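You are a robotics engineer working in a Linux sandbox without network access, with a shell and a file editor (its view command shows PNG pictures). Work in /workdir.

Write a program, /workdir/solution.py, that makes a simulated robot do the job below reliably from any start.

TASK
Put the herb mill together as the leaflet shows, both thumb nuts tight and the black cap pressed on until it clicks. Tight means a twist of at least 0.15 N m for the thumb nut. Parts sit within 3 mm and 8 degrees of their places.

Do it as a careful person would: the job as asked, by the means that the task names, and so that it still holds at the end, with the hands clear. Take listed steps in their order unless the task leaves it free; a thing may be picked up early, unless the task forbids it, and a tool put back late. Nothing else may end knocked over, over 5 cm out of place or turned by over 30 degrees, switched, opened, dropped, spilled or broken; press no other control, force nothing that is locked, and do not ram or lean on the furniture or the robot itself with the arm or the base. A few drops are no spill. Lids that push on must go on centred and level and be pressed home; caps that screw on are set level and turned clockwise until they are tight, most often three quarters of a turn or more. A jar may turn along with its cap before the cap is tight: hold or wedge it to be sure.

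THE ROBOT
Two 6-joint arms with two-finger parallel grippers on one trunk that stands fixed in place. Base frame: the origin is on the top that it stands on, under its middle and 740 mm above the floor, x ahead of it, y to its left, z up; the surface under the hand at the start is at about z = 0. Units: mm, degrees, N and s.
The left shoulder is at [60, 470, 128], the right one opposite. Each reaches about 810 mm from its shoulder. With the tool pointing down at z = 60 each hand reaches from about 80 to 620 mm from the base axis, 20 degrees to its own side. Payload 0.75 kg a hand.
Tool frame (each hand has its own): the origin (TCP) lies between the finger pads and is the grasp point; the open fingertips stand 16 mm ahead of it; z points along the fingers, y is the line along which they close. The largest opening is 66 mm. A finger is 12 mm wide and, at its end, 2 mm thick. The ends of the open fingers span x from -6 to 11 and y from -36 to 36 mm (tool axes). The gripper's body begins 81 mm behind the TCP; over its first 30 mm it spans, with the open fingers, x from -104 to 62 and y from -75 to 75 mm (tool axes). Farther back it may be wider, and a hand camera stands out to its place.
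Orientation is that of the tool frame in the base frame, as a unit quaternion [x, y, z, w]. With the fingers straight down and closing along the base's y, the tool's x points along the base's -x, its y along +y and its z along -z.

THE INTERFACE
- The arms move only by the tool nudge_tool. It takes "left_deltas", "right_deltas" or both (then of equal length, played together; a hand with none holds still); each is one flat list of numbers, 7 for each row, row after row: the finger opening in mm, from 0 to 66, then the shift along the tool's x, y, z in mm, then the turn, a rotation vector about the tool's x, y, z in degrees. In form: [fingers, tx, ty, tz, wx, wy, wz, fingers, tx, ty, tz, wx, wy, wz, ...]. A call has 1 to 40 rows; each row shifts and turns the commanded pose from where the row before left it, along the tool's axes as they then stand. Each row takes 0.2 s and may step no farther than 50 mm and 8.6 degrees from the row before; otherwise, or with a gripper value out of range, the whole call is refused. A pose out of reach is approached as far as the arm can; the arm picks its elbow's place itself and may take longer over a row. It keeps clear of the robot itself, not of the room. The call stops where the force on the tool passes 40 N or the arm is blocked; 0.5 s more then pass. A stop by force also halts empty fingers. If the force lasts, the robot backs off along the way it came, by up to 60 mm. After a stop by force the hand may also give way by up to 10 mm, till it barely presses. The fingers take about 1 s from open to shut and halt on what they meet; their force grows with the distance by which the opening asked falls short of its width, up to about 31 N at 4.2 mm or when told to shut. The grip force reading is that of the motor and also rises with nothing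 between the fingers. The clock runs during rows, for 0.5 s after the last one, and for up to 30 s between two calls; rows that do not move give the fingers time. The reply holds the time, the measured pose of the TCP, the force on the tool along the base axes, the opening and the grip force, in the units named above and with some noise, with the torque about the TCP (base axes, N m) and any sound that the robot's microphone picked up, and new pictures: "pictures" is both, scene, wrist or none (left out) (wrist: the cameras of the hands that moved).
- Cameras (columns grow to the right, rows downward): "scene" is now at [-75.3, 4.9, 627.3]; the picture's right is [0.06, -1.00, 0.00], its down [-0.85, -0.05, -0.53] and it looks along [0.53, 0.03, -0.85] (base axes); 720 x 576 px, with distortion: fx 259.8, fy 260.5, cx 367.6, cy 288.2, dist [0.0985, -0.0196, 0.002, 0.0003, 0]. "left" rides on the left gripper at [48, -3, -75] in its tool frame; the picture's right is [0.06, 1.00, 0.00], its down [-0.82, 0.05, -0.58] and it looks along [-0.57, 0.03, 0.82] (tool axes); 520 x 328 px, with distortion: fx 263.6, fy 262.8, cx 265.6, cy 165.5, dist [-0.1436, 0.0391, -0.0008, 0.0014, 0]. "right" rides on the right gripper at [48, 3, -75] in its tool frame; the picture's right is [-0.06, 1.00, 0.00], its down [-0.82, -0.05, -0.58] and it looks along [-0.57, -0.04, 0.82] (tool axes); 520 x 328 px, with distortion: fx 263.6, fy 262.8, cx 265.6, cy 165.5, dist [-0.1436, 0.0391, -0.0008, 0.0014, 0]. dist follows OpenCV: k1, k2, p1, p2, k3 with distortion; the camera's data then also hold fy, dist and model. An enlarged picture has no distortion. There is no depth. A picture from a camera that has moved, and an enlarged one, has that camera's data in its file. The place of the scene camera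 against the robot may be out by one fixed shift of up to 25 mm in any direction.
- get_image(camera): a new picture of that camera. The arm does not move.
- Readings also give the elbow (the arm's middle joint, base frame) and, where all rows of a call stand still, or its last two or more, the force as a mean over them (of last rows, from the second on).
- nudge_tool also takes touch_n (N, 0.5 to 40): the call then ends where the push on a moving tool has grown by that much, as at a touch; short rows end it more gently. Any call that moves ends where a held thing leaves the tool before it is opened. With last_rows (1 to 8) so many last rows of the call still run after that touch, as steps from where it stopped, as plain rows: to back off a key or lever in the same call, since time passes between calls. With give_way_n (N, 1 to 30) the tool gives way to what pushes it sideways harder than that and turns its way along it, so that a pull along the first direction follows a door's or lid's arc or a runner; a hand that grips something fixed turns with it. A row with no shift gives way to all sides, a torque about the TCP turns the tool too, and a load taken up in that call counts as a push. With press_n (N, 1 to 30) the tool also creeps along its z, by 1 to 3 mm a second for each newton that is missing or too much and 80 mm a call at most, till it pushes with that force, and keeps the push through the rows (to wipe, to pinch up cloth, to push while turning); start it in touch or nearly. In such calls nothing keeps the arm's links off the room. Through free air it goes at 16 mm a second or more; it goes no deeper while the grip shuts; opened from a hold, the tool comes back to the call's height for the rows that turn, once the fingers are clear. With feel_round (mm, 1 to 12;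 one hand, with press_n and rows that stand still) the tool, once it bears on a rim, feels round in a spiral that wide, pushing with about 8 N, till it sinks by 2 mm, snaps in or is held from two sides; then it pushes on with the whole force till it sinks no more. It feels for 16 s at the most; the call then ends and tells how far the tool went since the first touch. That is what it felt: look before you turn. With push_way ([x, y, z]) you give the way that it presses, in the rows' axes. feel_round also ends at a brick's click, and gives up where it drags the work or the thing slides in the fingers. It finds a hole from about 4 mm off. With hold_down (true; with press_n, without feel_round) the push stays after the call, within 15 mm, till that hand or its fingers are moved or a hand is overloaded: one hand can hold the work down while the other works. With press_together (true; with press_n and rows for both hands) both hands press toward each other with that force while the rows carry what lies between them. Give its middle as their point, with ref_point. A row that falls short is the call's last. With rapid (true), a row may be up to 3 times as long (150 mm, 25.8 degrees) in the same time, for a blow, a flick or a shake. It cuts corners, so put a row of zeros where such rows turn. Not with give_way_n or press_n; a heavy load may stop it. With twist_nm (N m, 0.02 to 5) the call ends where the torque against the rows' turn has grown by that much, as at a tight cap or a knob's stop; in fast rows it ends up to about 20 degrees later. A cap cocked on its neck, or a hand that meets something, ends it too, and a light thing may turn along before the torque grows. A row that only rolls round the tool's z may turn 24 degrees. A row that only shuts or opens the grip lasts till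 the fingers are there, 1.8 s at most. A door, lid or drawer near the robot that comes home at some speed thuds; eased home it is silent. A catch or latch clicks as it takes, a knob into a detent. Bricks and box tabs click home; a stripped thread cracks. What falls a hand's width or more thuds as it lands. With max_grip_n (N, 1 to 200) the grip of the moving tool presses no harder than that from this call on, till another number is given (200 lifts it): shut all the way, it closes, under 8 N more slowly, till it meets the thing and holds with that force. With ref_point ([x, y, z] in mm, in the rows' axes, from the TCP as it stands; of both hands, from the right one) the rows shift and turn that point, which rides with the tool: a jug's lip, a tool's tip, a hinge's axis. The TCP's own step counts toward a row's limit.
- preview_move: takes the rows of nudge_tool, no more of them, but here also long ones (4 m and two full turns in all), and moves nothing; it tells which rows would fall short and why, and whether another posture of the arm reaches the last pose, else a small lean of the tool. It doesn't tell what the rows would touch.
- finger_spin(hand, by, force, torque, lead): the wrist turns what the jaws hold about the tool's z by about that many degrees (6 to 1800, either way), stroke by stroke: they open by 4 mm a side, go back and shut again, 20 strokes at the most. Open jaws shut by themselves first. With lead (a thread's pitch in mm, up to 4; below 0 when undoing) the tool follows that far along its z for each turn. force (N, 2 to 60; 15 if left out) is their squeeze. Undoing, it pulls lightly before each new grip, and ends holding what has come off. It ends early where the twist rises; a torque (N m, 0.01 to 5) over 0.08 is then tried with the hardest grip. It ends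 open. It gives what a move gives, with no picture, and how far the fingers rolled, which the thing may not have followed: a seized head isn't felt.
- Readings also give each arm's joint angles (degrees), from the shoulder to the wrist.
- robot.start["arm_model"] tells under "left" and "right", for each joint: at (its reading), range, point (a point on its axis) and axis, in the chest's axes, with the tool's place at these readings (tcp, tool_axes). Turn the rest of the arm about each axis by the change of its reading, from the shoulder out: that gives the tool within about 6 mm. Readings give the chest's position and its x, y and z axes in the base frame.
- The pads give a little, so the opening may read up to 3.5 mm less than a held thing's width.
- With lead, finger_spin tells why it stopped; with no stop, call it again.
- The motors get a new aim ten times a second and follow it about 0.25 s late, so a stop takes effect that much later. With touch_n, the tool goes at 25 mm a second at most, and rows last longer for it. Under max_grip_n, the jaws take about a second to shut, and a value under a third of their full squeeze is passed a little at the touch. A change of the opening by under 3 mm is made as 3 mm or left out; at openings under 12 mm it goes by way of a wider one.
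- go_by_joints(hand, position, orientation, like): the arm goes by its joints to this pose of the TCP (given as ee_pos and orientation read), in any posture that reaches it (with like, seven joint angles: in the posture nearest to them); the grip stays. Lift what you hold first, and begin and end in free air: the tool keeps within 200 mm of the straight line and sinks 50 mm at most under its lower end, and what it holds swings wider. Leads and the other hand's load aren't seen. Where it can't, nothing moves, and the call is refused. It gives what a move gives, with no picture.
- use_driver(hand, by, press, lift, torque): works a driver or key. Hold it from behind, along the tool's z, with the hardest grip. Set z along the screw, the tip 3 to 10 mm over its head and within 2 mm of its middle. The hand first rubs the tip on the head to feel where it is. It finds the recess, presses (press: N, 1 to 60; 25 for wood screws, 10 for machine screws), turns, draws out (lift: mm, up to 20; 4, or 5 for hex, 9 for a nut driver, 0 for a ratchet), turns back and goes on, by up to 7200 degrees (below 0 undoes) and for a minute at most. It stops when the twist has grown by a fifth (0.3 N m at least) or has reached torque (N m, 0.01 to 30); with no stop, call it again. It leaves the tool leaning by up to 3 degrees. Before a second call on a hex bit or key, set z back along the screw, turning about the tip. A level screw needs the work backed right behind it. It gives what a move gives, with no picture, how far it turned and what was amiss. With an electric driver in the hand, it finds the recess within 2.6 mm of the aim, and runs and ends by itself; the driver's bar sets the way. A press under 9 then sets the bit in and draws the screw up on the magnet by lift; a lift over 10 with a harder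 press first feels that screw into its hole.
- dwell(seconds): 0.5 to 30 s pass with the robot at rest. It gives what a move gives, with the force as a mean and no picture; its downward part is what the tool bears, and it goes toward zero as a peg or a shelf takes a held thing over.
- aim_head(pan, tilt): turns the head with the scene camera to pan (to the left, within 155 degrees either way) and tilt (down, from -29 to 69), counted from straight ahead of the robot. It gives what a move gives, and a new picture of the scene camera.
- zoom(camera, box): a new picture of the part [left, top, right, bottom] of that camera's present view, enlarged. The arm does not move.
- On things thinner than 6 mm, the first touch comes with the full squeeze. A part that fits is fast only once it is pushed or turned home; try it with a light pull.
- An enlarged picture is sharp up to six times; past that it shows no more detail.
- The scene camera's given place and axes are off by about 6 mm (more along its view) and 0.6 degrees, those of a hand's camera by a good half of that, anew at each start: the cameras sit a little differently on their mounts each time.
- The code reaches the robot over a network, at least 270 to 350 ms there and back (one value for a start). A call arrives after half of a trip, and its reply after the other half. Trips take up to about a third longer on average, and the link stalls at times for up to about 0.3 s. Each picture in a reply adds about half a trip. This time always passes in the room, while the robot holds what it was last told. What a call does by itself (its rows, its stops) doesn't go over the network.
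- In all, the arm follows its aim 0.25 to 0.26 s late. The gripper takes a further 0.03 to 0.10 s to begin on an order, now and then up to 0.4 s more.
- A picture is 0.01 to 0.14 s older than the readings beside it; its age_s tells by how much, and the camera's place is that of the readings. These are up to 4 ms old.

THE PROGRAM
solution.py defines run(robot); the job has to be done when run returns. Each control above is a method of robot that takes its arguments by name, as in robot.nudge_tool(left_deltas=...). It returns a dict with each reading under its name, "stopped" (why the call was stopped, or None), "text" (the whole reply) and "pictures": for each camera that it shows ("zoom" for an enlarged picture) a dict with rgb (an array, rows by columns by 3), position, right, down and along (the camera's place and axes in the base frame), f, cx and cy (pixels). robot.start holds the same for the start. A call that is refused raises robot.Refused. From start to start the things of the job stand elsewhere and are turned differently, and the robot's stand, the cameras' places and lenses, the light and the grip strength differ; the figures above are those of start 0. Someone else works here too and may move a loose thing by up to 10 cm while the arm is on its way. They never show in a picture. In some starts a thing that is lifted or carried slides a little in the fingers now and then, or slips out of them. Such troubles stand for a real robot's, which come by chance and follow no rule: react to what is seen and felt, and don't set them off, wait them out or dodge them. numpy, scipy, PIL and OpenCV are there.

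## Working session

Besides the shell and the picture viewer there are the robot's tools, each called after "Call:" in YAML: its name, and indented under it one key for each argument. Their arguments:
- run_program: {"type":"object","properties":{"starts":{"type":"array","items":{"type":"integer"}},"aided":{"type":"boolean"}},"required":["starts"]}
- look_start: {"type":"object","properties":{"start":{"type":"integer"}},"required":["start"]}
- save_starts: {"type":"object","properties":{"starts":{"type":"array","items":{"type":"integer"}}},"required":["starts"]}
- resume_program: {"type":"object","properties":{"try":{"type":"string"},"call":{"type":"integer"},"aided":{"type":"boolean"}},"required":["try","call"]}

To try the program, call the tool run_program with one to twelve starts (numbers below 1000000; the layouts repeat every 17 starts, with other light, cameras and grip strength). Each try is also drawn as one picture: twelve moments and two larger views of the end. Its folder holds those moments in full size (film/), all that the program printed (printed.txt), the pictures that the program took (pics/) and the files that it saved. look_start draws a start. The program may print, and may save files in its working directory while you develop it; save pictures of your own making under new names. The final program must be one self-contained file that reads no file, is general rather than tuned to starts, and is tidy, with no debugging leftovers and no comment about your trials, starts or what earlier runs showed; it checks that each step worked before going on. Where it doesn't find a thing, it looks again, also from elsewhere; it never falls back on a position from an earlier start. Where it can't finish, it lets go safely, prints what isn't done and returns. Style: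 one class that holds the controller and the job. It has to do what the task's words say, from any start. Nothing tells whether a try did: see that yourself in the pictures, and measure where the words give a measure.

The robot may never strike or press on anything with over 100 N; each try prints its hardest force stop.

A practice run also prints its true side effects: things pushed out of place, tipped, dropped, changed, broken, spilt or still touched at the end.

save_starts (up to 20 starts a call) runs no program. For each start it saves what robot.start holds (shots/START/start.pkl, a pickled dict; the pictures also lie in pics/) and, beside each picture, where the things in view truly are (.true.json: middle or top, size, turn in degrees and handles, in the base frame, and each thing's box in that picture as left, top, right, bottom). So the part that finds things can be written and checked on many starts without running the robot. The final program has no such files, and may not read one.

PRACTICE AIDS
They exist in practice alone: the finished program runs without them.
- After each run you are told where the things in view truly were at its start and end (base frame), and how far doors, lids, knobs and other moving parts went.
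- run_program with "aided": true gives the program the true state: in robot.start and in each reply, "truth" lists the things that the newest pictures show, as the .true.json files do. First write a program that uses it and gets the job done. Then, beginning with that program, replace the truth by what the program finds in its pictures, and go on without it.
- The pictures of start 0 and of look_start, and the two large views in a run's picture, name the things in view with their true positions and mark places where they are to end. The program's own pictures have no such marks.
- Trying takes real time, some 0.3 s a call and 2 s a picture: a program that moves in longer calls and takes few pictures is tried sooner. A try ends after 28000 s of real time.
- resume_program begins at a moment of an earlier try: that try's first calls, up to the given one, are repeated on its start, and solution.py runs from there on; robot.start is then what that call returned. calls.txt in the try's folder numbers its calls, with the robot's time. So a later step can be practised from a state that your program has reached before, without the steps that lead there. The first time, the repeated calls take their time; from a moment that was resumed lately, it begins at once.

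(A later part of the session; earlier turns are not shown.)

Call:
run_program:
  starts: [72,73,74,75,76,77,78,79,80,81,82,83]
  aided: false

```text
start 72: the program ran to its end; ended at 526 s after 209 calls; force stops 0; side effects: none; picture: runs/061_start72/film.png
truly, at the start (base frame, mm): mill box middle [222.0, 169.0, 19.0], turned -30.0 degrees; burr spindle middle [298.0, -148.0, 58.0], turned 79.0 degrees; burr ring middle [197.0, -279.0, 10.0], turned 58.0 degrees; mill hopper middle [387.0, 413.0, 24.0], turned 125.0 degrees; hopper lid middle [404.0, 228.0, 8.0], turned -173.0 degrees; setting collar middle [159.0, 22.0, 5.0], turned 126.0 degrees; crank handle middle [452.0, -32.0, 17.0], turned 51.0 degrees; thumb nut middle [403.0, -260.0, 7.0], turned -144.0 degrees; thumb nut middle [373.0, -383.0, 7.0], turned 112.0 degrees; spindle cap middle [333.0, 134.0, 8.0], turned 157.0 degrees; spindle rest middle [420.0, -130.0, 11.0], turned -90.0 degrees; leaflet middle [639.0, 30.0, 133.0], turned -90.0 degrees
truly, at the end (base frame, mm): mill box middle [222.0, 169.0, 19.0], turned -30.0 degrees; burr spindle middle [350.0, 29.0, 111.0], turned 2.0 degrees; burr ring middle [350.0, 29.0, 78.0], turned -30.0 degrees; mill hopper middle [350.0, 29.0, 100.0], turned -90.0 degrees; hopper lid middle [404.0, 228.0, 8.0], turned -173.0 degrees; setting collar middle [159.0, 22.0, 5.0], turned 126.0 degrees; crank handle middle [452.0, -32.0, 17.0], turned 51.0 degrees; thumb nut middle [403.0, -260.0, 7.0], turned -144.0 degrees; thumb nut middle [350.0, -30.0, 93.0], turned -101.0 degrees; spindle cap middle [333.0, 134.0, 8.0], turned 157.0 degrees
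Attempt 1 to fit the first nut failed: the first nut does not run down its stud.
Attempt 2 to fit the first nut failed: no hand can bring the first nut to its place.
Attempt 3 to fit the first nut failed: no hand can bring the first nut to its place.
Attempt 4 to fit the first nut failed: no hand can bring the first nut to its place.
Giving up: it was not possible to fit the first nut. Parts not fitted: first nut, second nut, lid, collar, crank, cap, box.

start 73: the program ran to its end; ended at 1632 s after 648 calls; force stops 0; side effects: none; picture: runs/061_start73/film.png
truly, at the start (base frame, mm): mill box middle [196.0, 236.0, 19.0], turned 134.0 degrees; burr spindle middle [426.0, 35.0, 58.0], turned -169.0 degrees; burr ring middle [168.0, 91.0, 10.0], turned -112.0 degrees; mill hopper middle [396.0, 284.0, 24.0], turned -107.0 degrees; hopper lid middle [206.0, 411.0, 8.0], turned 126.0 degrees; setting collar middle [114.0, -185.0, 5.0], turned 154.0 degrees; crank handle middle [113.0, -3.0, 17.0], turned 180.0 degrees; thumb nut middle [335.0, -252.0, 7.0], turned 58.0 degrees; thumb nut middle [161.0, -132.0, 7.0], turned 86.0 degrees; spindle cap middle [341.0, -348.0, 8.0], turned 32.0 degrees
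truly, at the end (base frame, mm): mill box middle [286.0, 79.0, 27.0], turned -90.0 degrees; burr spindle middle [300.0, 80.0, 111.0], turned 88.0 degrees; mill hopper middle [300.0, 81.0, 100.0], turned -90.0 degrees; hopper lid middle [300.0, 80.0, 132.0], turned -130.0 degrees; setting collar middle [300.0, 80.0, 144.0], turned 63.0 degrees; crank handle middle [300.0, 49.0, 165.0], turned -91.0 degrees; thumb nut middle [300.0, 20.0, 89.0], turned 108.0 degrees; thumb nut middle [300.0, 140.0, 89.0], turned -132.0 degrees; spindle cap middle [300.0, 80.0, 169.0], turned -6.0 degrees
Attempt 1 to fit the second nut failed: the second nut slipped out of the fingers.
The herb mill is put together.

start 74: the program ran to its end; ended at 3437 s after 1137 calls; force stops 0; side effects: none; picture: runs/061_start74/film.png
truly, at the start (base frame, mm): mill box middle [205.0, 331.0, 19.0], turned -62.0 degrees; burr spindle middle [407.0, 56.0, 58.0], turned -104.0 degrees; burr ring middle [175.0, 15.0, 10.0], turned 176.0 degrees; mill hopper middle [418.0, 437.0, 24.0], turned -160.0 degrees; hopper lid middle [232.0, 461.0, 8.0], turned 178.0 degrees; setting collar middle [361.0, -225.0, 5.0], turned -103.0 degrees; crank handle middle [181.0, -237.0, 17.0], turned -9.0 degrees; thumb nut middle [183.0, -154.0, 7.0], turned 12.0 degrees; thumb nut middle [65.0, -274.0, 7.0], turned 65.0 degrees; spindle cap middle [214.0, 191.0, 8.0], turned -170.0 degrees; spindle rest middle [370.0, -80.0, 11.0], turned -90.0 degrees; leaflet middle [582.0, 97.0, 133.0], turned -90.0 degrees
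truly, at the end (base frame, mm): mill box middle [205.0, 331.0, 19.0], turned -62.0 degrees; burr spindle middle [300.0, 80.0, 111.0], turned 150.0 degrees; mill hopper middle [300.0, 80.0, 100.0], turned -91.0 degrees; hopper lid middle [300.0, 80.0, 132.0], turned -108.0 degrees; setting collar middle [300.0, 80.0, 144.0], turned -145.0 degrees; crank handle middle [201.0, -66.0, 17.0], turned 31.0 degrees; thumb nut middle [300.0, 20.0, 89.0], turned 30.0 degrees; thumb nut middle [300.0, 140.0, 89.0], turned -17.0 degrees; spindle cap middle [214.0, 191.0, 8.0], turned -170.0 degrees
Attempt 1 to fit the hopper failed: the hopper slipped out of the fingers.
Attempt 1 to fit the first nut failed: the first nut slipped out of the fingers.
Attempt 1 to fit the second nut failed: the second nut does not run down its stud.
Attempt 2 to fit the second nut failed: the second nut does not get tight.
Attempt 3 to fit the second nut failed: the second nut slipped out of the fingers.
Attempt 4 to fit the second nut failed: the second nut slipped out of the fingers.
Attempt 5 to fit the second nut failed: the second nut slipped out of the fingers.
Attempt 1 to fit the crank failed: the crank sticks on the spindle.
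Attempt 2 to fit the crank failed: the crank is nowhere to be seen.
Attempt 3 to fit the crank failed: the crank is nowhere to be seen.
Attempt 4 to fit the crank failed: the crank is nowhere to be seen.
Giving up: it was not possible to fit the crank. Parts not fitted: crank, cap, box.

start 75: the program ran to its end; ended at 1496 s after 472 calls; force stops 1, the hardest at 41 N; side effects: none; picture: runs/061_start75/film.png
truly, at the start (base frame, mm): mill box middle [215.0, 194.0, 19.0], turned 22.0 degrees; burr spindle middle [361.0, 44.0, 66.0], turned -163.0 degrees; burr ring middle [160.0, -133.0, 10.0], turned 128.0 degrees; mill hopper middle [370.0, 397.0, 24.0], turned 78.0 degrees; hopper lid middle [202.0, 335.0, 8.0], turned 118.0 degrees; setting collar middle [302.0, -103.0, 5.0], turned -5.0 degrees; crank handle middle [254.0, -172.0, 17.0], turned -22.0 degrees; thumb nut middle [536.0, -237.0, 7.0], turned 32.0 degrees; thumb nut middle [309.0, -288.0, 7.0], turned -168.0 degrees; spindle cap middle [421.0, -58.0, 8.0], turned -148.0 degrees; spindle rest middle [420.0, -130.0, 11.0], turned -90.0 degrees; leaflet middle [586.0, 128.0, 133.0], turned -95.0 degrees
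truly, at the end (base frame, mm): mill box middle [215.0, 194.0, 19.0], turned 22.0 degrees; burr spindle middle [363.0, 22.0, 61.0], turned -167.0 degrees; burr ring middle [160.0, -133.0, 10.0], turned 128.0 degrees; mill hopper middle [370.0, 397.0, 24.0], turned 78.0 degrees; hopper lid middle [202.0, 335.0, 8.0], turned 118.0 degrees; setting collar middle [302.0, -103.0, 5.0], turned -5.0 degrees; crank handle middle [254.0, -172.0, 17.0], turned -22.0 degrees; thumb nut middle [536.0, -237.0, 7.0], turned 32.0 degrees; thumb nut middle [309.0, -288.0, 7.0], turned -168.0 degrees; spindle cap middle [421.0, -58.0, 8.0], turned -148.0 degrees
Attempt 1 to fit the spindle failed: the right arm was stopped: stopped in row 7 (right hand): the force on the tool passed its limit at 41 N (the readings are from after the stop); the commanded pose is now the measured one.
Attempt 2 to fit the spindle failed: the spindle is nowhere to be seen.
Attempt 3 to fit the spindle failed: the spindle is nowhere to be seen.
Giving up: it was not possible to fit the spindle. Parts not fitted: spindle, ring, hopper, first nut, second nut, lid, collar, crank, cap, box.

start 76: the program ran to its end; ended at 2815 s after 843 calls; force stops 0; side effects: none; picture: runs/061_start76/film.png
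truly, at the start (base frame, mm): mill box middle [151.0, -98.0, 19.0], turned 86.0 degrees; burr spindle middle [98.0, -176.0, 58.0], turned -109.0 degrees; burr ring middle [339.0, -245.0, 10.0], turned 162.0 degrees; mill hopper middle [270.0, 404.0, 24.0], turned 25.0 degrees; hopper lid middle [90.0, 247.0, 8.0], turned 2.0 degrees; setting collar middle [55.0, 129.0, 5.0], turned -100.0 degrees; crank handle middle [257.0, -186.0, 17.0], turned 56.0 degrees; thumb nut middle [267.0, -281.0, 7.0], turned -22.0 degrees; thumb nut middle [2.0, -137.0, 7.0], turned 74.0 degrees; spindle cap middle [257.0, -385.0, 8.0], turned -115.0 degrees; leaflet middle [428.0, 77.0, 133.0], turned -93.0 degrees; spindle rest middle [270.0, -80.0, 11.0], turned -90.0 degrees
truly, at the end (base frame, mm): mill box middle [151.0, -98.0, 19.0], turned 86.0 degrees; burr spindle middle [200.0, 80.0, 111.0], turned -171.0 degrees; burr ring middle [200.0, 80.0, 78.0], turned 154.0 degrees; mill hopper middle [200.0, 80.0, 100.0], turned 91.0 degrees; hopper lid middle [200.0, 80.0, 132.0], turned 61.0 degrees; setting collar middle [199.0, 79.0, 144.0], turned -85.0 degrees; crank handle middle [266.0, -65.0, 33.0], turned -43.0 degrees; thumb nut middle [200.0, 140.0, 89.0], turned -166.0 degrees; thumb nut middle [200.0, 20.0, 89.0], turned 82.0 degrees; spindle cap middle [257.0, -385.0, 8.0], turned -115.0 degrees
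Attempt 1 to fit the ring failed: the ring slipped out of the fingers.
Attempt 1 to fit the second nut failed: the second nut slipped out of the fingers.
Attempt 1 to fit the crank failed: the crank slipped out of the fingers.
Attempt 2 to fit the crank failed: the crank is nowhere to be seen.
Attempt 3 to fit the crank failed: the crank is nowhere to be seen.
Attempt 4 to fit the crank failed: the crank is nowhere to be seen.
Giving up: it was not possible to fit the crank. Parts not fitted: crank, cap, box.

start 77: the program ran to its end; ended at 1440 s after 597 calls; force stops 0; side effects: none; picture: runs/061_start77/film.png
truly, at the start (base frame, mm): mill box middle [182.0, 72.0, 19.0], turned 136.0 degrees; burr spindle middle [481.0, 117.0, 58.0], turned -7.0 degrees; burr ring middle [343.0, -88.0, 10.0], turned -11.0 degrees; mill hopper middle [428.0, 240.0, 24.0], turned 67.0 degrees; hopper lid middle [282.0, 430.0, 8.0], turned 67.0 degrees; setting collar middle [302.0, -156.0, 5.0], turned -150.0 degrees; crank handle middle [377.0, -223.0, 17.0], turned 105.0 degrees; thumb nut middle [533.0, -254.0, 7.0], turned -128.0 degrees; thumb nut middle [248.0, -91.0, 7.0], turned -111.0 degrees; spindle cap middle [446.0, -295.0, 8.0], turned -7.0 degrees; spindle rest middle [420.0, -130.0, 11.0], turned -90.0 degrees; leaflet middle [639.0, 30.0, 133.0], turned -90.0 degrees
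truly, at the end (base frame, mm): mill box middle [336.0, 30.0, 27.0], turned -90.0 degrees; burr spindle middle [350.0, 30.0, 111.0], turned -33.0 degrees; burr ring middle [350.0, 30.0, 78.0], turned -70.0 degrees; mill hopper middle [350.0, 30.0, 100.0], turned 90.0 degrees; hopper lid middle [350.0, 30.0, 132.0], turned 170.0 degrees; setting collar middle [350.0, 30.0, 144.0], turned 146.0 degrees; crank handle middle [348.0, -1.0, 165.0], turned -93.0 degrees; thumb nut middle [350.0, -30.0, 89.0], turned -53.0 degrees; thumb nut middle [350.0, 90.0, 89.0], turned -160.0 degrees; spindle cap middle [350.0, 30.0, 169.0], turned 98.0 degrees
Attempt 1 to fit the collar failed: the collar slipped out of the fingers.
Attempt 1 to fit the box failed: the box is not home.
The herb mill is put together.

start 78: the program ran to its end; ended at 1361 s after 570 calls; force stops 0; side effects: none; picture: runs/061_start78/film.png
truly, at the start (base frame, mm): mill box middle [162.0, 315.0, 19.0], turned -33.0 degrees; burr spindle middle [446.0, 7.0, 58.0], turned -74.0 degrees; burr ring middle [205.0, 115.0, 10.0], turned -15.0 degrees; mill hopper middle [341.0, 388.0, 24.0], turned 47.0 degrees; hopper lid middle [328.0, 244.0, 8.0], turned 47.0 degrees; setting collar middle [346.0, -62.0, 5.0], turned -18.0 degrees; crank handle middle [225.0, -139.0, 17.0], turned -118.0 degrees; thumb nut middle [249.0, -294.0, 7.0], turned -107.0 degrees; thumb nut middle [228.0, -25.0, 7.0], turned 22.0 degrees; spindle cap middle [306.0, -291.0, 8.0], turned 102.0 degrees
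truly, at the end (base frame, mm): mill box middle [335.0, 79.0, 27.0], turned -89.0 degrees; burr spindle middle [350.0, 80.0, 111.0], turned -153.0 degrees; mill hopper middle [350.0, 80.0, 100.0], turned 90.0 degrees; hopper lid middle [350.0, 80.0, 132.0], turned 104.0 degrees; setting collar middle [350.0, 80.0, 144.0], turned -113.0 degrees; crank handle middle [348.0, 48.0, 165.0], turned -93.0 degrees; thumb nut middle [350.0, 140.0, 89.0], turned -136.0 degrees; thumb nut middle [350.0, 20.0, 89.0], turned 10.0 degrees; spindle cap middle [349.0, 79.0, 169.0], turned 43.0 degrees
The herb mill is put together.

start 79: the program ran to its end; ended at 1479 s after 605 calls; force stops 0; side effects: none; picture: runs/061_start79/film.png
truly, at the start (base frame, mm): mill box middle [81.0, 263.0, 19.0], turned -24.0 degrees; burr spindle middle [481.0, -277.0, 58.0], turned -125.0 degrees; burr ring middle [323.0, -304.0, 10.0], turned 174.0 degrees; mill hopper middle [381.0, 237.0, 24.0], turned 114.0 degrees; hopper lid middle [153.0, 51.0, 8.0], turned -18.0 degrees; setting collar middle [286.0, -138.0, 5.0], turned -19.0 degrees; crank handle middle [122.0, -268.0, 17.0], turned 14.0 degrees; thumb nut middle [428.0, -197.0, 7.0], turned 71.0 degrees; thumb nut middle [128.0, -69.0, 7.0], turned 122.0 degrees; spindle cap middle [288.0, -86.0, 8.0], turned 97.0 degrees; spindle rest middle [370.0, -130.0, 11.0], turned -90.0 degrees; leaflet middle [569.0, -22.0, 133.0], turned -91.0 degrees
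truly, at the end (base frame, mm): mill box middle [285.0, 30.0, 27.0], turned -90.0 degrees; burr ring middle [300.0, 30.0, 78.0], turned 125.0 degrees; mill hopper middle [300.0, 29.0, 100.0], turned -90.0 degrees; hopper lid middle [301.0, 29.0, 132.0], turned 9.0 degrees; setting collar middle [300.0, 28.0, 144.0], turned -66.0 degrees; crank handle middle [299.0, -3.0, 165.0], turned -92.0 degrees; thumb nut middle [300.0, -30.0, 89.0], turned 111.0 degrees; thumb nut middle [300.0, 90.0, 89.0], turned 111.0 degrees; spindle cap middle [300.0, 28.0, 169.0], turned 65.0 degrees
Attempt 1 to fit the ring failed: the ring is not where it was.
The herb mill is put together.

start 80: the program ran to its end; ended at 1431 s after 621 calls; force stops 0; side effects: none; picture: runs/061_start80/film.png
truly, at the start (base frame, mm): mill box middle [247.0, 172.0, 19.0], turned 167.0 degrees; burr spindle middle [150.0, -238.0, 58.0], turned -150.0 degrees; burr ring middle [326.0, -143.0, 10.0], turned -108.0 degrees; mill hopper middle [338.0, 348.0, 24.0], turned 85.0 degrees; hopper lid middle [138.0, 301.0, 8.0], turned 103.0 degrees; setting collar middle [193.0, -57.0, 5.0], turned 152.0 degrees; crank handle middle [226.0, 23.0, 17.0], turned 154.0 degrees; thumb nut middle [247.0, -255.0, 7.0], turned 170.0 degrees; thumb nut middle [292.0, -375.0, 7.0], turned -70.0 degrees; spindle cap middle [305.0, -439.0, 8.0], turned 95.0 degrees; spindle rest middle [420.0, -130.0, 11.0], turned -90.0 degrees; leaflet middle [580.0, 144.0, 133.0], turned -103.0 degrees
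truly, at the end (base frame, mm): mill box middle [336.0, 30.0, 27.0], turned -90.0 degrees; burr ring middle [349.0, 30.0, 78.0], turned -163.0 degrees; mill hopper middle [349.0, 30.0, 100.0], turned -90.0 degrees; hopper lid middle [350.0, 30.0, 132.0], turned -124.0 degrees; setting collar middle [350.0, 30.0, 144.0], turned 91.0 degrees; crank handle middle [348.0, -1.0, 165.0], turned -92.0 degrees; thumb nut middle [350.0, 90.0, 89.0], turned -172.0 degrees; thumb nut middle [350.0, -30.0, 89.0], turned -10.0 degrees; spindle cap middle [349.0, 30.0, 169.0], turned -85.0 degrees
The herb mill is put together.

start 81: the program ran to its end; ended at 1440 s after 631 calls; force stops 0; side effects: none; picture: runs/061_start81/film.png
truly, at the start (base frame, mm): mill box middle [142.0, 248.0, 19.0], turned 125.0 degrees; burr spindle middle [167.0, -146.0, 58.0], turned 3.0 degrees; burr ring middle [367.0, -191.0, 10.0], turned 40.0 degrees; mill hopper middle [425.0, 236.0, 24.0], turned -103.0 degrees; hopper lid middle [352.0, 399.0, 8.0], turned 116.0 degrees; setting collar middle [354.0, -306.0, 5.0], turned 106.0 degrees; crank handle middle [114.0, -199.0, 17.0], turned -73.0 degrees; thumb nut middle [564.0, -216.0, 7.0], turned 70.0 degrees; thumb nut middle [252.0, -303.0, 7.0], turned -37.0 degrees; spindle cap middle [366.0, -256.0, 8.0], turned 165.0 degrees; spindle rest middle [420.0, -80.0, 11.0], turned -90.0 degrees; leaflet middle [628.0, 156.0, 133.0], turned -95.0 degrees
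truly, at the end (base frame, mm): mill box middle [335.0, 80.0, 27.0], turned -90.0 degrees; burr ring middle [350.0, 80.0, 78.0], turned 10.0 degrees; mill hopper middle [349.0, 80.0, 100.0], turned -90.0 degrees; hopper lid middle [349.0, 80.0, 132.0], turned -108.0 degrees; setting collar middle [349.0, 80.0, 144.0], turned 61.0 degrees; crank handle middle [348.0, 49.0, 165.0], turned -91.0 degrees; thumb nut middle [350.0, 20.0, 89.0], turned 166.0 degrees; thumb nut middle [350.0, 140.0, 89.0], turned -131.0 degrees; spindle cap middle [348.0, 80.0, 169.0], turned 136.0 degrees
The herb mill is put together.

start 82: the program ran to its end; ended at 1535 s after 684 calls; force stops 0; side effects: none; picture: runs/061_start82/film.png
truly, at the start (base frame, mm): mill box middle [151.0, -43.0, 19.0], turned 178.0 degrees; burr spindle middle [240.0, 88.0, 66.0], turned -167.0 degrees; burr ring middle [167.0, 88.0, 10.0], turned -8.0 degrees; mill hopper middle [422.0, 387.0, 24.0], turned 0.0 degrees; hopper lid middle [242.0, 266.0, 8.0], turned 166.0 degrees; setting collar middle [371.0, -164.0, 5.0], turned -102.0 degrees; crank handle middle [263.0, -215.0, 17.0], turned 126.0 degrees; thumb nut middle [144.0, -195.0, 7.0], turned -74.0 degrees; thumb nut middle [389.0, -249.0, 7.0], turned -19.0 degrees; spindle cap middle [106.0, -273.0, 8.0], turned -151.0 degrees; spindle rest middle [370.0, -80.0, 11.0], turned -90.0 degrees; leaflet middle [592.0, 71.0, 133.0], turned -91.0 degrees
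truly, at the end (base frame, mm): mill box middle [285.0, 80.0, 27.0], turned -90.0 degrees; mill hopper middle [300.0, 80.0, 100.0], turned 90.0 degrees; hopper lid middle [301.0, 79.0, 132.0], turned -96.0 degrees; setting collar middle [301.0, 79.0, 144.0], turned -141.0 degrees; crank handle middle [300.0, 48.0, 165.0], turned -91.0 degrees; thumb nut middle [300.0, 20.0, 89.0], turned -61.0 degrees; thumb nut middle [300.0, 140.0, 89.0], turned 59.0 degrees; spindle cap middle [301.0, 79.0, 169.0], turned 86.0 degrees
Attempt 1 to fit the spindle failed: the fingers missed the spindle.
The herb mill is put together.

start 83: the program ran to its end; ended at 1409 s after 465 calls; force stops 0; side effects: none; picture: runs/061_start83/film.png
truly, at the start (base frame, mm): mill box middle [491.0, 318.0, 19.0], turned -94.0 degrees; burr spindle middle [367.0, -211.0, 58.0], turned 91.0 degrees; burr ring middle [325.0, -76.0, 10.0], turned -141.0 degrees; mill hopper middle [458.0, 424.0, 24.0], turned 19.0 degrees; hopper lid middle [243.0, 425.0, 8.0], turned -2.0 degrees; setting collar middle [326.0, -354.0, 5.0], turned 63.0 degrees; crank handle middle [290.0, -241.0, 17.0], turned 167.0 degrees; thumb nut middle [292.0, -142.0, 7.0], turned 42.0 degrees; thumb nut middle [224.0, -334.0, 7.0], turned 119.0 degrees; spindle cap middle [239.0, 111.0, 8.0], turned -24.0 degrees; spindle rest middle [420.0, -80.0, 11.0], turned -90.0 degrees; leaflet middle [609.0, 6.0, 133.0], turned -93.0 degrees
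truly, at the end (base frame, mm): mill box middle [491.0, 318.0, 19.0], turned -94.0 degrees; burr spindle middle [340.0, -51.0, 15.0], turned -39.0 degrees; burr ring middle [325.0, -77.0, 10.0], turned -140.0 degrees; mill hopper middle [458.0, 424.0, 24.0], turned 19.0 degrees; hopper lid middle [243.0, 425.0, 8.0], turned -2.0 degrees; setting collar middle [326.0, -354.0, 5.0], turned 63.0 degrees; crank handle middle [290.0, -241.0, 17.0], turned 167.0 degrees; thumb nut middle [292.0, -142.0, 7.0], turned 42.0 degrees; thumb nut middle [224.0, -334.0, 7.0], turned 119.0 degrees; spindle cap middle [239.0, 111.0, 8.0], turned -24.0 degrees
Attempt 1 to fit the spindle failed: the spindle does not sit in its place.
Attempt 2 to fit the spindle failed: the spindle is nowhere to be seen.
Attempt 3 to fit the spindle failed: the spindle slipped out of the fingers.
Attempt 4 to fit the spindle failed: the spindle is nowhere to be seen.
Attempt 5 to fit the spindle failed: the spindle is nowhere to be seen.
Giving up: it was not possible to fit the spindle. Parts not fitted: spindle, ring, hopper, first nut, second nut, lid, collar, crank, cap, box.
```

```bash
cd /workdir/runs/061_start72; grep -n "checkpoint hopper" log.txt; sed -n '/checkpoint hopper/,$p' log.txt | cut -c1-230 | head -70
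```

```text
75:=== checkpoint hopper call 147 clock 314.2 cpu 41
=== checkpoint hopper call 147 clock 314.2 cpu 41
PLAN first nut right cost 5.4 lean 0 to [  0. -60.  82.] w 23.2 [array([ 16.,   9., 121.,  -1.,  52.,   3.]), array([ 56.,  39.,  55.,  -1.,  89., -32.])]
 #151 inspect nut q 0.91/1.00 [  24.4 -414.5   -2.5] t0.2 y15.0 
 #153 inspect nut q 0.84/1.00 [  24.3 -414.4   -0.5] t0.4 y15.0 
 #154 settle t332 tool [  24.4 -414.1   18.7] F [-0.5  0.9  1.4] Mz 0.00 w 37.1 lag [-0.1 -0.1 -0.2 -0.3 -0.2  0.8]
 #157 regard nut q 0.81/1.00 [  24.6 -414.2   25. ] t1.4 y15.0 
 #157 regard nut q 0.79/1.00 [  24.5 -414.2   25. ] t1.8 y15.0 
 #159 orient q 0.78 [ 0.35 -1.2   2.42 -0.16 -0.02 -0.05]
 #160 bring t345 [  0.5 -60.4  93.2] t0.0 y110.0 F [-0.4  0.6  1.7] Mz -0.05 w 22.6 lag [-0.6 -0.1 -0.8 -0.   0.  -0.3]
 #161 orient q 0.82 [ 0.95 -0.03  0.02 -0.02  0.27 -0.14]
 #162 regard nut q 0.89/1.00 [  1.2 -60.7  93.9] t0.5 y109.9 
 #162 regard nut q 0.91/1.00 [  1.2 -60.5  93.8] t0.9 y109.9 
 #165 settle t350 [  0.1 -59.9  93.2] t1.0 y109.9 F [-1.9 -2.   0. ] Mz -0.03 w 22.6 lag [-0.3 -0.2 -1.1 -0.3  0.1 -0.2]
 #166 descend t353 [ -0.4 -60.2  89.2] t0.9 y109.8 F [ 0.8  2.5 11.2] Mz -0.03 w 22.6 lag [-0.4  0.5 -1.2 -0.3  0.3 -0.2]
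 #169 orient q 0.80 [-0.88  0.29 -0.   -0.01 -0.33  0.22]
 #169 straddle nut q 0.93/1.00 [ -0.1 -60.4  89. ] t0.7 y90.0 
 #170 settle t359 tool [  1.1 -60.  108.5] F [-0.5 -0.7 -3. ] Mz -0.02 w 29.3 lag [-0.  -1.7 -1.5 -0.1  0.1 -0.3]
 #174 orient q 0.84 [-0.41  0.17 -0.22 -0.03 -0.13 -0.01]
 #174 straddle nut q 0.90/1.00 [ -0.3 -60.5  89.1] t0.8 y90.0 
 #175 settle t374 tool [ -0.8 -60.6 108.9] F [-3.3 -3.9 -0.1] Mz -0.09 w 28.7 lag [-0.6 -0.1 -1.1 -0.  -0.1 -0.3]
 #179 orient q 0.84 [-0.15  0.07 -0.11 -0.09 -0.08 -0.  ]
 #179 straddle nut q 0.92/1.00 [ -0.3 -60.6  88.9] t0.8 y90.0 
 #180 settle t390 tool [ -0.1 -59.6 109.3] F [-2.3 -2.8 -0.3] Mz -0.06 w 28.7 lag [-0.4 -0.1 -1.6 -0.1  0.1 -0.4]
 #184 orient q 0.85 [-0.1   0.04  0.36  0.14  0.04 -0.11]
 #184 straddle nut q 0.89/1.00 [ -0.3 -60.6  88.6] t0.8 y90.0 
 #185 settle t405 tool [  0.1 -59.4 108.9] F [-1.9 -2.9  0. ] Mz -0.06 w 29.3 lag [-0.7 -0.  -1.7  0.   0.3 -0.6]
PRINT Attempt 1 to fit the first nut failed: the first nut does not run down its stud.
=== checkpoint trouble187 call 187 clock 416.1 cpu 44
 #189 let_go t421 tool [ -0.1 -60.8 151.6] F [-4.  -5.3 -2.6] Mz -0.02 w 28.4 lag [-0.3  0.  -2.3 -0.1  0.7 -0.2]
 #196 FOUND first nut by head q 0.79/1.00 [-350.7  -62.6   11.6] t90.0 y-86.6 
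STOCK {'box': '[-128.3  139.2    0. ] t0.1 y59.6', 'lid': '[ 52.9 198.1   0. ] t0.1 y-0.0', 'spindle rest': '[  69.1 -159.7    0. ] t0.1 y-0.1', 'crank': '[ 83.  -85.8   0. ] t0.0 y51.0', 'collar': '[-191.4   -8.     0. ] t0.0 y-0
=== checkpoint stock196 call 196 clock 426.1 cpu 49
PRINT Attempt 2 to fit the first nut failed: no hand can bring the first nut to its place.
=== checkpoint trouble196 call 196 clock 426.1 cpu 122
STOCK {'box': '[-128.4  139.1    0. ] t0.1 y59.6', 'lid': '[ 52.9 198.1   0. ] t0.2 y-0.0', 'spindle rest': '[  69.1 -159.7    0. ] t0.1 y-0.1', 'crank': '[ 83.  -85.8   0. ] t0.0 y51.0', 'collar': '[-191.4   -8.     0. ] t0.0 y-0
=== checkpoint stock202 call 202 clock 426.1 cpu 125
PRINT Attempt 3 to fit the first nut failed: no hand can bring the first nut to its place.
=== checkpoint trouble202 call 202 clock 426.1 cpu 194
STOCK {'box': '[-128.4  139.1    0. ] t0.2 y59.6', 'lid': '[ 52.9 198.1   0. ] t0.2 y-0.0', 'spindle rest': '[  69.1 -159.8    0. ] t0.1 y-0.1', 'crank': '[ 83.  -85.8   0. ] t0.1 y51.0', 'collar': '[-191.4   -8.     0. ] t0.0 y-0
=== checkpoint stock208 call 208 clock 426.1 cpu 197
PRINT Attempt 4 to fit the first nut failed: no hand can bring the first nut to its place.
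PRINT Giving up: it was not possible to fit the first nut. Parts not fitted: first nut, second nut, lid, collar, crank, cap, box.
END []
```

```bash
cd /workdir/runs/061_start83; sed -n '/checkpoint ready/,$p' log.txt | cut -c1-230 | head -90
```

```text
=== checkpoint ready call 48 clock 116.5 cpu 26
PLAN spindle right cost 1.4 lean 32 to [ 0.  0. 53.] w 9.6 [array([  25.,   17.,  105.,   35.,   65., -113.]), array([63., 34., 66., -1., 47.,  2.])]
 #51 inspect spindle q 0.74/1.00 [  12.4 -289.7   -0.9] t0.2 y120.0 
 #53 inspect spindle q 0.76/1.00 [  12.8 -289.4   -0.2] t0.2 y120.0 
 #57 settle t133 tool [  13.  -289.6   66.1] F [-0.3 -0.7 -0.7] Mz -0.01 w 23.4 lag [ 0.2 -1.1 -0.4  0.3  0.1 -0. ]
 #60 regard spindle q 0.36/1.00 [  13.2 -288.1   25. ] t0.2 y120.3 
 #60 regard spindle q 0.41/1.00 [  13.2 -286.7   23.4] t1.1 y120.5 
 #61 regard spindle q 0.38/1.00 [  13.4 -288.    25. ] t0.2 y120.3 
 #61 regard spindle q 0.42/0.97 [  -0.6 -263.5    8.4] t16.1 y120.2 
 #63 orient q 0.87 [-1.05  0.89  0.34  0.27  0.22  0.13]
 #64 bring t150 [-2.6 -0.3 68.1] t0.4 y60.2 F [ 0.2 -0.2  1.5] Mz 0.01 w 9.4 lag [-0.2 -0.1 -1.1 -0.2  0.2 -0. ]
 #65 orient q 0.78 [ 0.3   0.19 -0.28  0.02 -0.04  0.08]
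 #66 regard spindle q 0.40/1.00 [-1.5 -0.2 67.2] t0.5 y60.4 
 #66 regard spindle q 0.42/1.00 [-1.2 -0.3 66.9] t1.2 y60.7 
 #67 regard spindle q 0.40/1.00 [-1.7 -0.2 67.3] t0.3 y60.4 
 #67 regard spindle q 0.54/0.93 [16.8 32.9 58.6] t2.0 y59.0 
 #74 settle t161 [ 0.3  0.5 70.2] t0.1 y59.9 F [-1.7 -4.  -0.9] Mz -0.03 w 9.4 lag [-0.  -0.4 -1.  -0.2 -0.1 -0.1]
 #75 descend t163 [ 0.6 -0.8 63.8] t0.7 y59.9 F [-0.8 -0.6  3.9] Mz -0.01 w 9.4 lag [-0.   0.  -0.8 -0.   0.4 -0.1]
 #76 bring t166 [ 0.7  0.6 64.3] t1.0 y60.3 F [ 0.  -0.6  6.3] Mz 0.01 w 9.4 lag [ 0.  -0.4 -0.   0.   0.3 -0.1]
 #78 bear t172 [-2.5 -1.5 49.9] t0.5 y59.8 F [-2.1 -4.3 -2.8] Mz 0.02 w 9.4 lag [ 0.  -1.2 -0.6  0.  -0.7 -0.2]
 #81 let_go t178 tool [-28.7 -49.1 169.6] F [ 2.8  6.4 -0.1] Mz -0.01 w 23.2 lag [ 0.2 -2.  -0.3  0.1  0.1 -0.1]
 #82 orient q 0.81 [ 0.12 -0.64 -0.05  0.01 -0.11 -0.09]
 #82 confirm spindle q 0.33/0.99 [-0.   0.1 53.4] t0.9 y60.0 
PRINT Attempt 1 to fit the spindle failed: the spindle does not sit in its place.
=== checkpoint trouble82 call 82 clock 177.8 cpu 30
 #90 orient q 0.87 [ 0.07 -0.19 -0.1   0.02 -0.    0.  ]
 #90 search_mill spindle q 0.20/1.00 [ 3.  -2.6 58.8] t0.5 y-0.0 
 #90 search_mill spindle q 0.21/1.00 [ 3.4 -1.2 59.2] t0.8 y-0.0 
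 #90 search_mill spindle q 0.20/1.00 [-3.2 -2.8 66. ] t0.4 y-0.0 
 #90 search_mill spindle q 0.27/1.00 [  1.3 -12.   60.6] t8.0 y0.0 
 #90 search_mill spindle q 0.26/1.00 [ -1.6 -12.5  65.1] t8.9 y-0.0 
 #90 search_mill spindle q 0.24/0.95 [-4.7 -9.1 53.3] t9.7 y-0.3 
 #90 search_mill spindle q 0.26/0.99 [-7.5 -8.8 57.9] t8.9 y-0.3 
 #90 search_mill spindle q 0.28/1.00 [  2.7 -11.9  59.1] t7.9 y0.0 
 #90 search_mill spindle q 0.25/0.96 [-6.1 -9.  54.8] t9.6 y-0.3 
 #90 search_mill spindle q 0.27/0.98 [-12.1  11.5  64.7] t17.2 y1.3 
 #90 search_mill spindle q 0.26/1.00 [-13.5  11.3  66.3] t17.1 y1.2 
 #90 search_mill spindle q 0.25/0.97 [-15.4  12.3  67.6] t17.9 y1.5 
 #90 search_mill spindle q 0.29/1.00 [-7.  13.  65.2] t18.0 y0.9 
 #90 search_mill spindle q 0.26/1.00 [-5.9 12.9 63.2] t18.4 y1.5 
 #90 search_mill spindle q 0.29/1.00 [-8.5 12.9 66.7] t18.1 y0.9 
 #90 search_mill spindle q 0.27/1.00 [  1.6  -0.7 181.3] t179.1 y-180.0 
 #90 search_mill spindle q 0.24/1.00 [ -2.8   3.1 186.1] t179.6 y180.0 
 #90 search_mill spindle q 0.23/1.00 [ -1.4   3.2 184.6] t179.3 y180.0 
STOCK {'hopper': '[107.9 343.8   0. ] t0.0 y18.7', 'box': '[139.5 236.9   0. ] t0.2 y-3.8', 'lid': '[-107.2  344.7    0. ] t0.2 y-0.0', 'spindle rest': '[  69.  -159.7    0. ] t0.1 y90.0', 'crank': '[ -31.1 -327.8    0. ] t0.0 y16
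=== checkpoint stock200 call 200 clock 538.5 cpu 105
PRINT Attempt 2 to fit the spindle failed: the spindle is nowhere to be seen.
=== checkpoint trouble200 call 200 clock 538.5 cpu 105
 #208 orient q 0.87 [ 0.07 -0.22 -0.09  0.02 -0.    0.  ]
 #208 search_mill spindle q 0.22/1.00 [ 3.1 -3.1 58.8] t0.5 y0.0 
 #208 search_mill spindle q 0.23/1.00 [ 3.3 -1.5 59.1] t0.5 y0.0 
 #208 search_mill spindle q 0.25/1.00 [-3.3 -2.9 65.8] t0.2 y0.0 
 #208 search_mill spindle q 0.27/0.99 [-7.6 -8.5 57.8] t8.5 y-0.2 
 #208 search_mill spindle q 0.27/1.00 [  1.3 -12.1  60.7] t8.7 y0.0 
 #208 search_mill spindle q 0.24/0.93 [-4.7 -9.7 53. ] t9.6 y-0.3 
 #208 search_mill spindle q 0.27/1.00 [ -1.6 -12.3  65.2] t8.5 y-0.0 
 #208 search_mill spindle q 0.27/1.00 [  2.7 -12.   59. ] t8.7 y0.0 
 #208 search_mill spindle q 0.23/0.95 [-6.3 -8.9 54.6] t9.5 y-0.3 
 #208 search_mill spindle q 0.29/0.98 [-12.1  11.4  64.6] t17.0 y1.1 
 #208 search_mill spindle q 0.29/0.99 [-13.7  11.1  66.1] t17.1 y1.1 
 #208 search_mill spindle q 0.26/0.97 [-15.4  12.4  67.6] t17.8 y1.3 
 #208 search_mill spindle q 0.22/0.95 [ 8.7 12.7 55.5] t17.9 y-1.2 
 #208 search_mill spindle q 0.25/0.88 [-13.   -9.6  55. ] t18.0 y-1.3 
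 #208 search_mill spindle q 0.26/0.91 [-14.7 -10.1  56.2] t18.4 y-1.4 
 #208 search_mill spindle q 0.26/1.00 [  1.5  -0.1 181.3] t179.4 y180.0 
 #208 search_mill spindle q 0.26/1.00 [  0.1   0.1 182.9] t179.4 y180.0 
 #208 search_mill spindle q 0.23/1.00 [ -2.8   2.9 186.1] t179.9 y-180.0 
 #211 FOUND spindle by hand q 0.78/1.00 [ -6.4 -24.3  83.7] t101.3 y67.6 
STOCK {'hopper': '[107.9 343.8   0. ] t0.0 y18.7', 'box': '[139.5 236.9   0. ] t0.3 y-3.8', 'lid': '[-107.2  344.7    0. ] t0.2 y-0.0', 'spindle rest': '[  69.1 -159.7    0. ] t0.1 y90.0', 'crank': '[ -31.1 -327.8    0. ] t0.0 y16
=== checkpoint stock211 call 211 clock 565.4 cpu 117
PLAN spindle right cost 4.2 lean 48 to [ 0.  0. 53.] w 9.6 [array([ 46.,  22., 111.,  92.,  38.,  92.]), array([ 50.,  36.,  68.,  48.,  54., -77.])]
 #215 inspect spindle q 0.63/0.98 [-10.7 -28.6  83.3] t101.3 y138.7 
 #217 inspect spindle q 0.67/0.88 [-10.9 -27.9  83.2] t101.4 y138.4 
 #220 settle t591 tool [-35.1 -97.6  75.8] F [-1.7 -0.8  0. ] Mz -0.08 w 23.2 lag [ 0.2 -1.2 -0.2  0.3  0.1 -0. ]
  #222 nudge_tool stopped in row 9 (right hand): the held thing left the tool; the commanded pose is now the measured one
PRINT Attempt 3 to fit the spindle failed: the spindle slipped out of the fingers.
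=== checkpoint trouble222 call 222 clock 594.9 cpu 118
 #232 orient q 0.88 [ 0.09 -0.12 -0.15  0.01 -0.    0.  ]
 #232 search_mill spindle q 0.23/1.00 [ 2.5 -2.8 58.1] t1.0 y0.0 
 #232 search_mill spindle q 0.23/1.00 [-3.3 -2.8 65.9] t1.0 y0.0 
 #232 search_mill spindle q 0.20/1.00 [ 3.3 -1.6 59.1] t0.5 y-0.0 
 #232 search_mill spindle q 0.27/1.00 [ -1.8 -12.3  64.9] t9.1 y-0.0 
 #232 search_mill spindle q 0.27/1.00 [ -3.3 -12.2  66.5] t9.0 y0.0 
 #232 search_mill spindle q 0.28/0.99 [-7.5 -8.9 57.9] t9.0 y-0.3 
 #232 search_mill spindle q 0.27/0.95 [-6.2 -8.9 54.8] t9.8 y-0.3 
 #232 search_mill spindle q 0.26/1.00 [  1.3 -11.8  60.6] t8.7 y0.0 
 #232 search_mill spindle q 0.28/0.99 [-7.4 -8.8 56.6] t9.5 y-0.3 
 #232 search_mill spindle q 0.27/0.98 [-12.1  11.4  64.6] t17.0 y1.2 
 #232 search_mill spindle q 0.26/1.00 [-13.5  11.2  66.3] t17.0 y1.2 
 #232 search_mill spindle q 0.25/0.97 [-15.4  12.4  67.6] t17.7 y1.5 
```

```bash
cd /workdir/runs/061_start83; ls | head -60; cat /workdir/dev/mm.py; cd /workdir/dev; python3 mm.py 3 520 061_start83:51,53,60,61,66,82
```

```text
calls.txt
film
film.png
log.txt
o0051_inspect.jpg
o0053_inspect.jpg
o0060_regard.jpg
o0061_regard.jpg
o0063_orient.jpg
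o0065_orient.jpg
o0066_regard.jpg
o0067_regard.jpg
o0082_confirm.jpg
o0082_orient.jpg
o0090_orient.jpg
o0090_search_mill.jpg
o0208_orient.jpg
o0208_search_mill.jpg
o0211_found_spindle.jpg
o0215_inspect.jpg
o0217_inspect.jpg
o0232_orient.jpg
o0232_search_mill.jpg
o0350_orient.jpg
o0350_search_mill.jpg
pics
printed.txt
solution.py
st
import sys,glob,numpy as np
from PIL import Image
from mont import mont
F=[]
for a in sys.argv[3:]:
    run,pat=a.split(':')
    for n in pat.split(','): F+=sorted(glob.glob('/workdir/runs/%s/o%04d_*.jpg'%(run,int(n))))[-1:] if n.isdigit() else sorted(glob.glob('/workdir/runs/%s/%s'%(run,n)))
mont([np.array(Image.open(f).convert('RGB')) for f in F],'/workdir/m.png',int(sys.argv[1]),int(sys.argv[2]),[f.split('/')[-1] for f in F])
```

View /workdir/m.png

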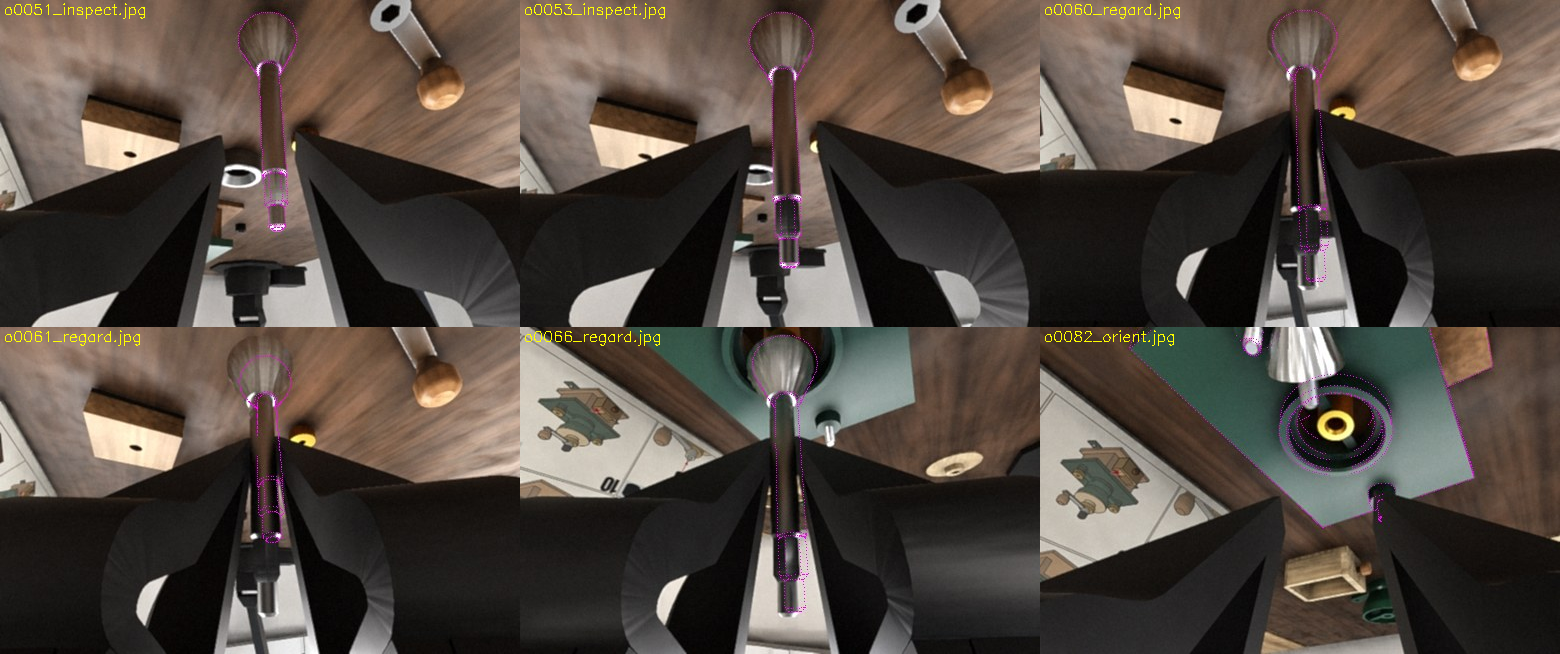

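```bash
cd /workdir/runs; for r in 061_start*; do echo $r; grep -A1 "^missing" $r/log.txt | head -2 | cut -c1-400; done; cat 061_start83/calls.txt | sed -n 1,50p | cut -c1-150; ls 061_start83/pics | head -40
```

```text
061_start72
missing [] [array([-0.43, 11.42, -0.46, -0.57,  0.01,  0.18,  1.96,  0.23, -3.14, -3.4 , -1.21,  2.49, -0.59, -0.13,  0.42]), array([-12.13,   7.47,  -0.6 ,  -0.6 ,   0.2 ,   0.21,   1.29,  -2.99,  -2.15,  -0.53,  -0.24,  -1.95,   0.16,  -0.04,   0.03])]
=== checkpoint ready call 48 clock 113.4 cpu 27
061_start73
missing [] [array([12.2 ,  5.1 , -1.  ,  0.26,  0.01,  0.28, -1.13, -0.83, -2.77, -4.07,  0.3 ,  1.61, -0.36,  0.58, -0.28]), array([ 4.34, -0.4 , -1.25, -0.96,  0.05, -0.23,  3.05, -2.51,  2.65, -1.59, -2.61, -1.38,  0.08, -0.24,  0.08])]
=== checkpoint ready call 48 clock 112.7 cpu 27
061_start74
missing [] [array([ 1.34, -5.15, -0.43,  0.75, -0.12,  0.47, -1.94,  0.13, -1.59,  2.37, -2.37,  2.29, -0.43,  0.13,  0.03]), array([ -2.25, -10.04,   0.1 ,  -0.4 ,   0.18,   0.04,   1.57,  -0.18,  -0.87,  -1.05,  -1.53,  -7.23,   0.03,  -0.01,   0.  ])]
=== checkpoint ready call 48 clock 118.3 cpu 30
061_start75
missing ['spindle'] [array([-10.64,  -9.88,  -0.99,  -1.64,  -0.2 ,   0.18,   3.18,  -1.24,   1.31,   0.5 ,  -3.27,  -9.11,  -0.42,   0.68,   0.16]), array([ 10.55, -12.66,  -1.71,   1.5 ,   0.14,  -0.08,  -2.58,   2.29,  -3.5 ,  -2.58,   4.41,  -1.13,  -0.55,   0.29,  -0.06])]
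=== checkpoint ready call 157 clock 439.6 cpu 52
061_start76
missing [] [array([ 8.66,  6.31, -0.94, -1.13, -0.12,  0.21,  4.  ,  2.2 ,  0.31,  1.87,  1.2 , -1.07, -0.07, -0.34, -0.22]), array([-0.38, -0.91,  0.22, -0.81,  0.22,  0.24,  1.68,  0.84, -1.14, -3.4 ,  0.37, -2.8 , -0.23,  0.6 , -0.08])]
=== checkpoint ready call 48 clock 109.2 cpu 28
061_start77
missing [] [array([-1.17, -4.52, -1.57,  0.53,  0.17, -0.52, -1.25, -2.39,  0.57, -3.4 , -2.05, -2.21, -0.01,  0.29,  0.29]), array([10.52, -4.  , -1.46,  1.03,  0.09,  0.14, -3.17,  0.72, -4.39,  0.45,  1.59, -5.54,  0.08,  0.12,  0.02])]
=== checkpoint ready call 48 clock 113.8 cpu 28
061_start78
missing [] [array([-13.91,   0.43,  -1.56,   0.66,  -0.18,   0.09,  -0.95,  -1.58,   1.61,   0.97,  -1.15,  -4.14,   0.08,   0.19,   0.15]), array([-15.01,  -3.99,  -0.88,  -0.82,  -0.08,   0.45,   1.63,  -0.77,  -1.75,  -8.48,  -0.5 ,  -0.42,   0.4 ,   0.04,  -0.11])]
=== checkpoint ready call 48 clock 120.7 cpu 31
061_start79
missing [] [array([  8.04, -12.14,  -1.79,  -0.24,  -0.44,   0.23,   1.83,   0.75,   2.94,  -1.01,   2.55,   5.87,  -0.19,   0.24,   0.31]), array([  4.8 , -18.88,   0.52,   0.09,   0.42,   0.08,  -0.02,   0.66,  -5.49,  -2.43,   1.5 ,  -2.36,   0.33,   0.4 ,   0.08])]
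=== checkpoint ready call 48 clock 118.5 cpu 27
061_start80
missing [] [array([-0.31, -9.8 , -0.49,  0.45, -0.06, -0.33,  0.95,  1.99,  2.67, -3.96,  3.27,  4.49,  0.12,  0.22, -0.11]), array([-15.89, -14.92,  -1.17,   0.15,   0.04,   0.06,  -1.76,  -0.3 ,  -0.74,  -3.31,   0.67,  -3.88,   0.01,   0.19,  -0.66])]
=== checkpoint ready call 48 clock 116.2 cpu 28
061_start81
missing [] [array([-8.22,  4.78, -0.31, -0.35, -0.17,  0.4 ,  0.11, -0.37, -0.17, -5.6 , -0.07, -0.9 , -0.09,  0.2 ,  0.01]), array([-9.57, -5.07, -0.67, -0.97, -0.02, -0.64,  5.09, -2.01, -3.17,  2.07, -1.69, -4.12, -0.07, -0.1 , -0.06])]
=== checkpoint ready call 48 clock 122.2 cpu 31
061_start82
missing [] [array([ 7.21,  4.03, -1.5 , -0.5 ,  0.09, -0.28,  0.98,  1.57, -0.82, -2.64,  2.35,  0.58, -0.09,  0.07,  0.  ]), array([ 7.03,  1.57, -0.68,  1.65,  0.23, -0.1 , -4.08, -0.48, -2.04, -2.61,  0.7 , -3.99, -0.19,  0.53,  0.01])]
=== checkpoint ready call 48 clock 112.9 cpu 27
061_start83
missing [] [array([  2.9 , -13.13,  -1.45,   0.63,  -0.01,  -0.07,  -2.35,   1.94,   2.61,   0.83,   1.06,  -3.45,   0.27,   0.17,   0.25]), array([-7.66, -3.72, -4.55, -1.11,  0.19,  0.33,  0.21,  1.44,  0.29, -7.07, -2.79, -0.37, -0.33, -0.46, -0.95])]
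=== checkpoint ready call 48 clock 116.5 cpu 26
1 1.3 s aim_head
2 2.5 s go_by_joints
3 6.1 s nudge_tool
4 7.2 s go_by_joints
5 11.0 s nudge_tool
6 11.3 s get_image
7 12.2 s zoom
8 13.2 s zoom
9 13.9 s zoom
10 14.4 s zoom
11 14.9 s zoom
12 15.4 s zoom
13 15.9 s zoom
14 16.4 s zoom
15 36.7 s nudge_tool
16 38.5 s nudge_tool
17 38.8 s zoom
18 41.0 s nudge_tool
19 41.3 s zoom
20 42.1 s zoom
21 47.0 s nudge_tool
22 47.4 s zoom
23 54.5 s nudge_tool
24 54.8 s zoom
25 60.8 s nudge_tool
26 61.1 s zoom
27 66.9 s nudge_tool
28 67.2 s zoom
29 70.6 s nudge_tool
30 71.0 s zoom
31 76.0 s nudge_tool
32 81.0 s nudge_tool
33 82.8 s nudge_tool
34 83.1 s zoom
35 85.1 s nudge_tool
36 85.5 s zoom
37 86.2 s zoom
38 90.7 s nudge_tool
39 91.0 s zoom
40 97.1 s nudge_tool
41 97.4 s zoom
42 102.6 s nudge_tool
43 102.9 s zoom
44 106.5 s nudge_tool
45 106.8 s zoom
46 110.3 s nudge_tool
47 110.7 s zoom
48 116.5 s nudge_tool
49 119.0 s nudge_tool
50 124.0 s nudge_tool
000_left.json
000_left.png
000_right.json
000_right.png
000_scene.json
000_scene.png
001_scene.json
001_scene.png
007_scene.json
007_scene.png
008_zoom.json
008_zoom.png
009_zoom.json
009_zoom.png
010_zoom.json
010_zoom.png
011_zoom.json
011_zoom.png
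012_zoom.json
012_zoom.png
013_zoom.json
013_zoom.png
014_zoom.json
014_zoom.png
015_zoom.json
015_zoom.png
020_zoom.json
020_zoom.png
022_zoom.json
022_zoom.png
023_zoom.json
023_zoom.png
026_zoom.json
026_zoom.png
030_zoom.json
030_zoom.png
033_zoom.json
033_zoom.png
036_zoom.json
036_zoom.png
```

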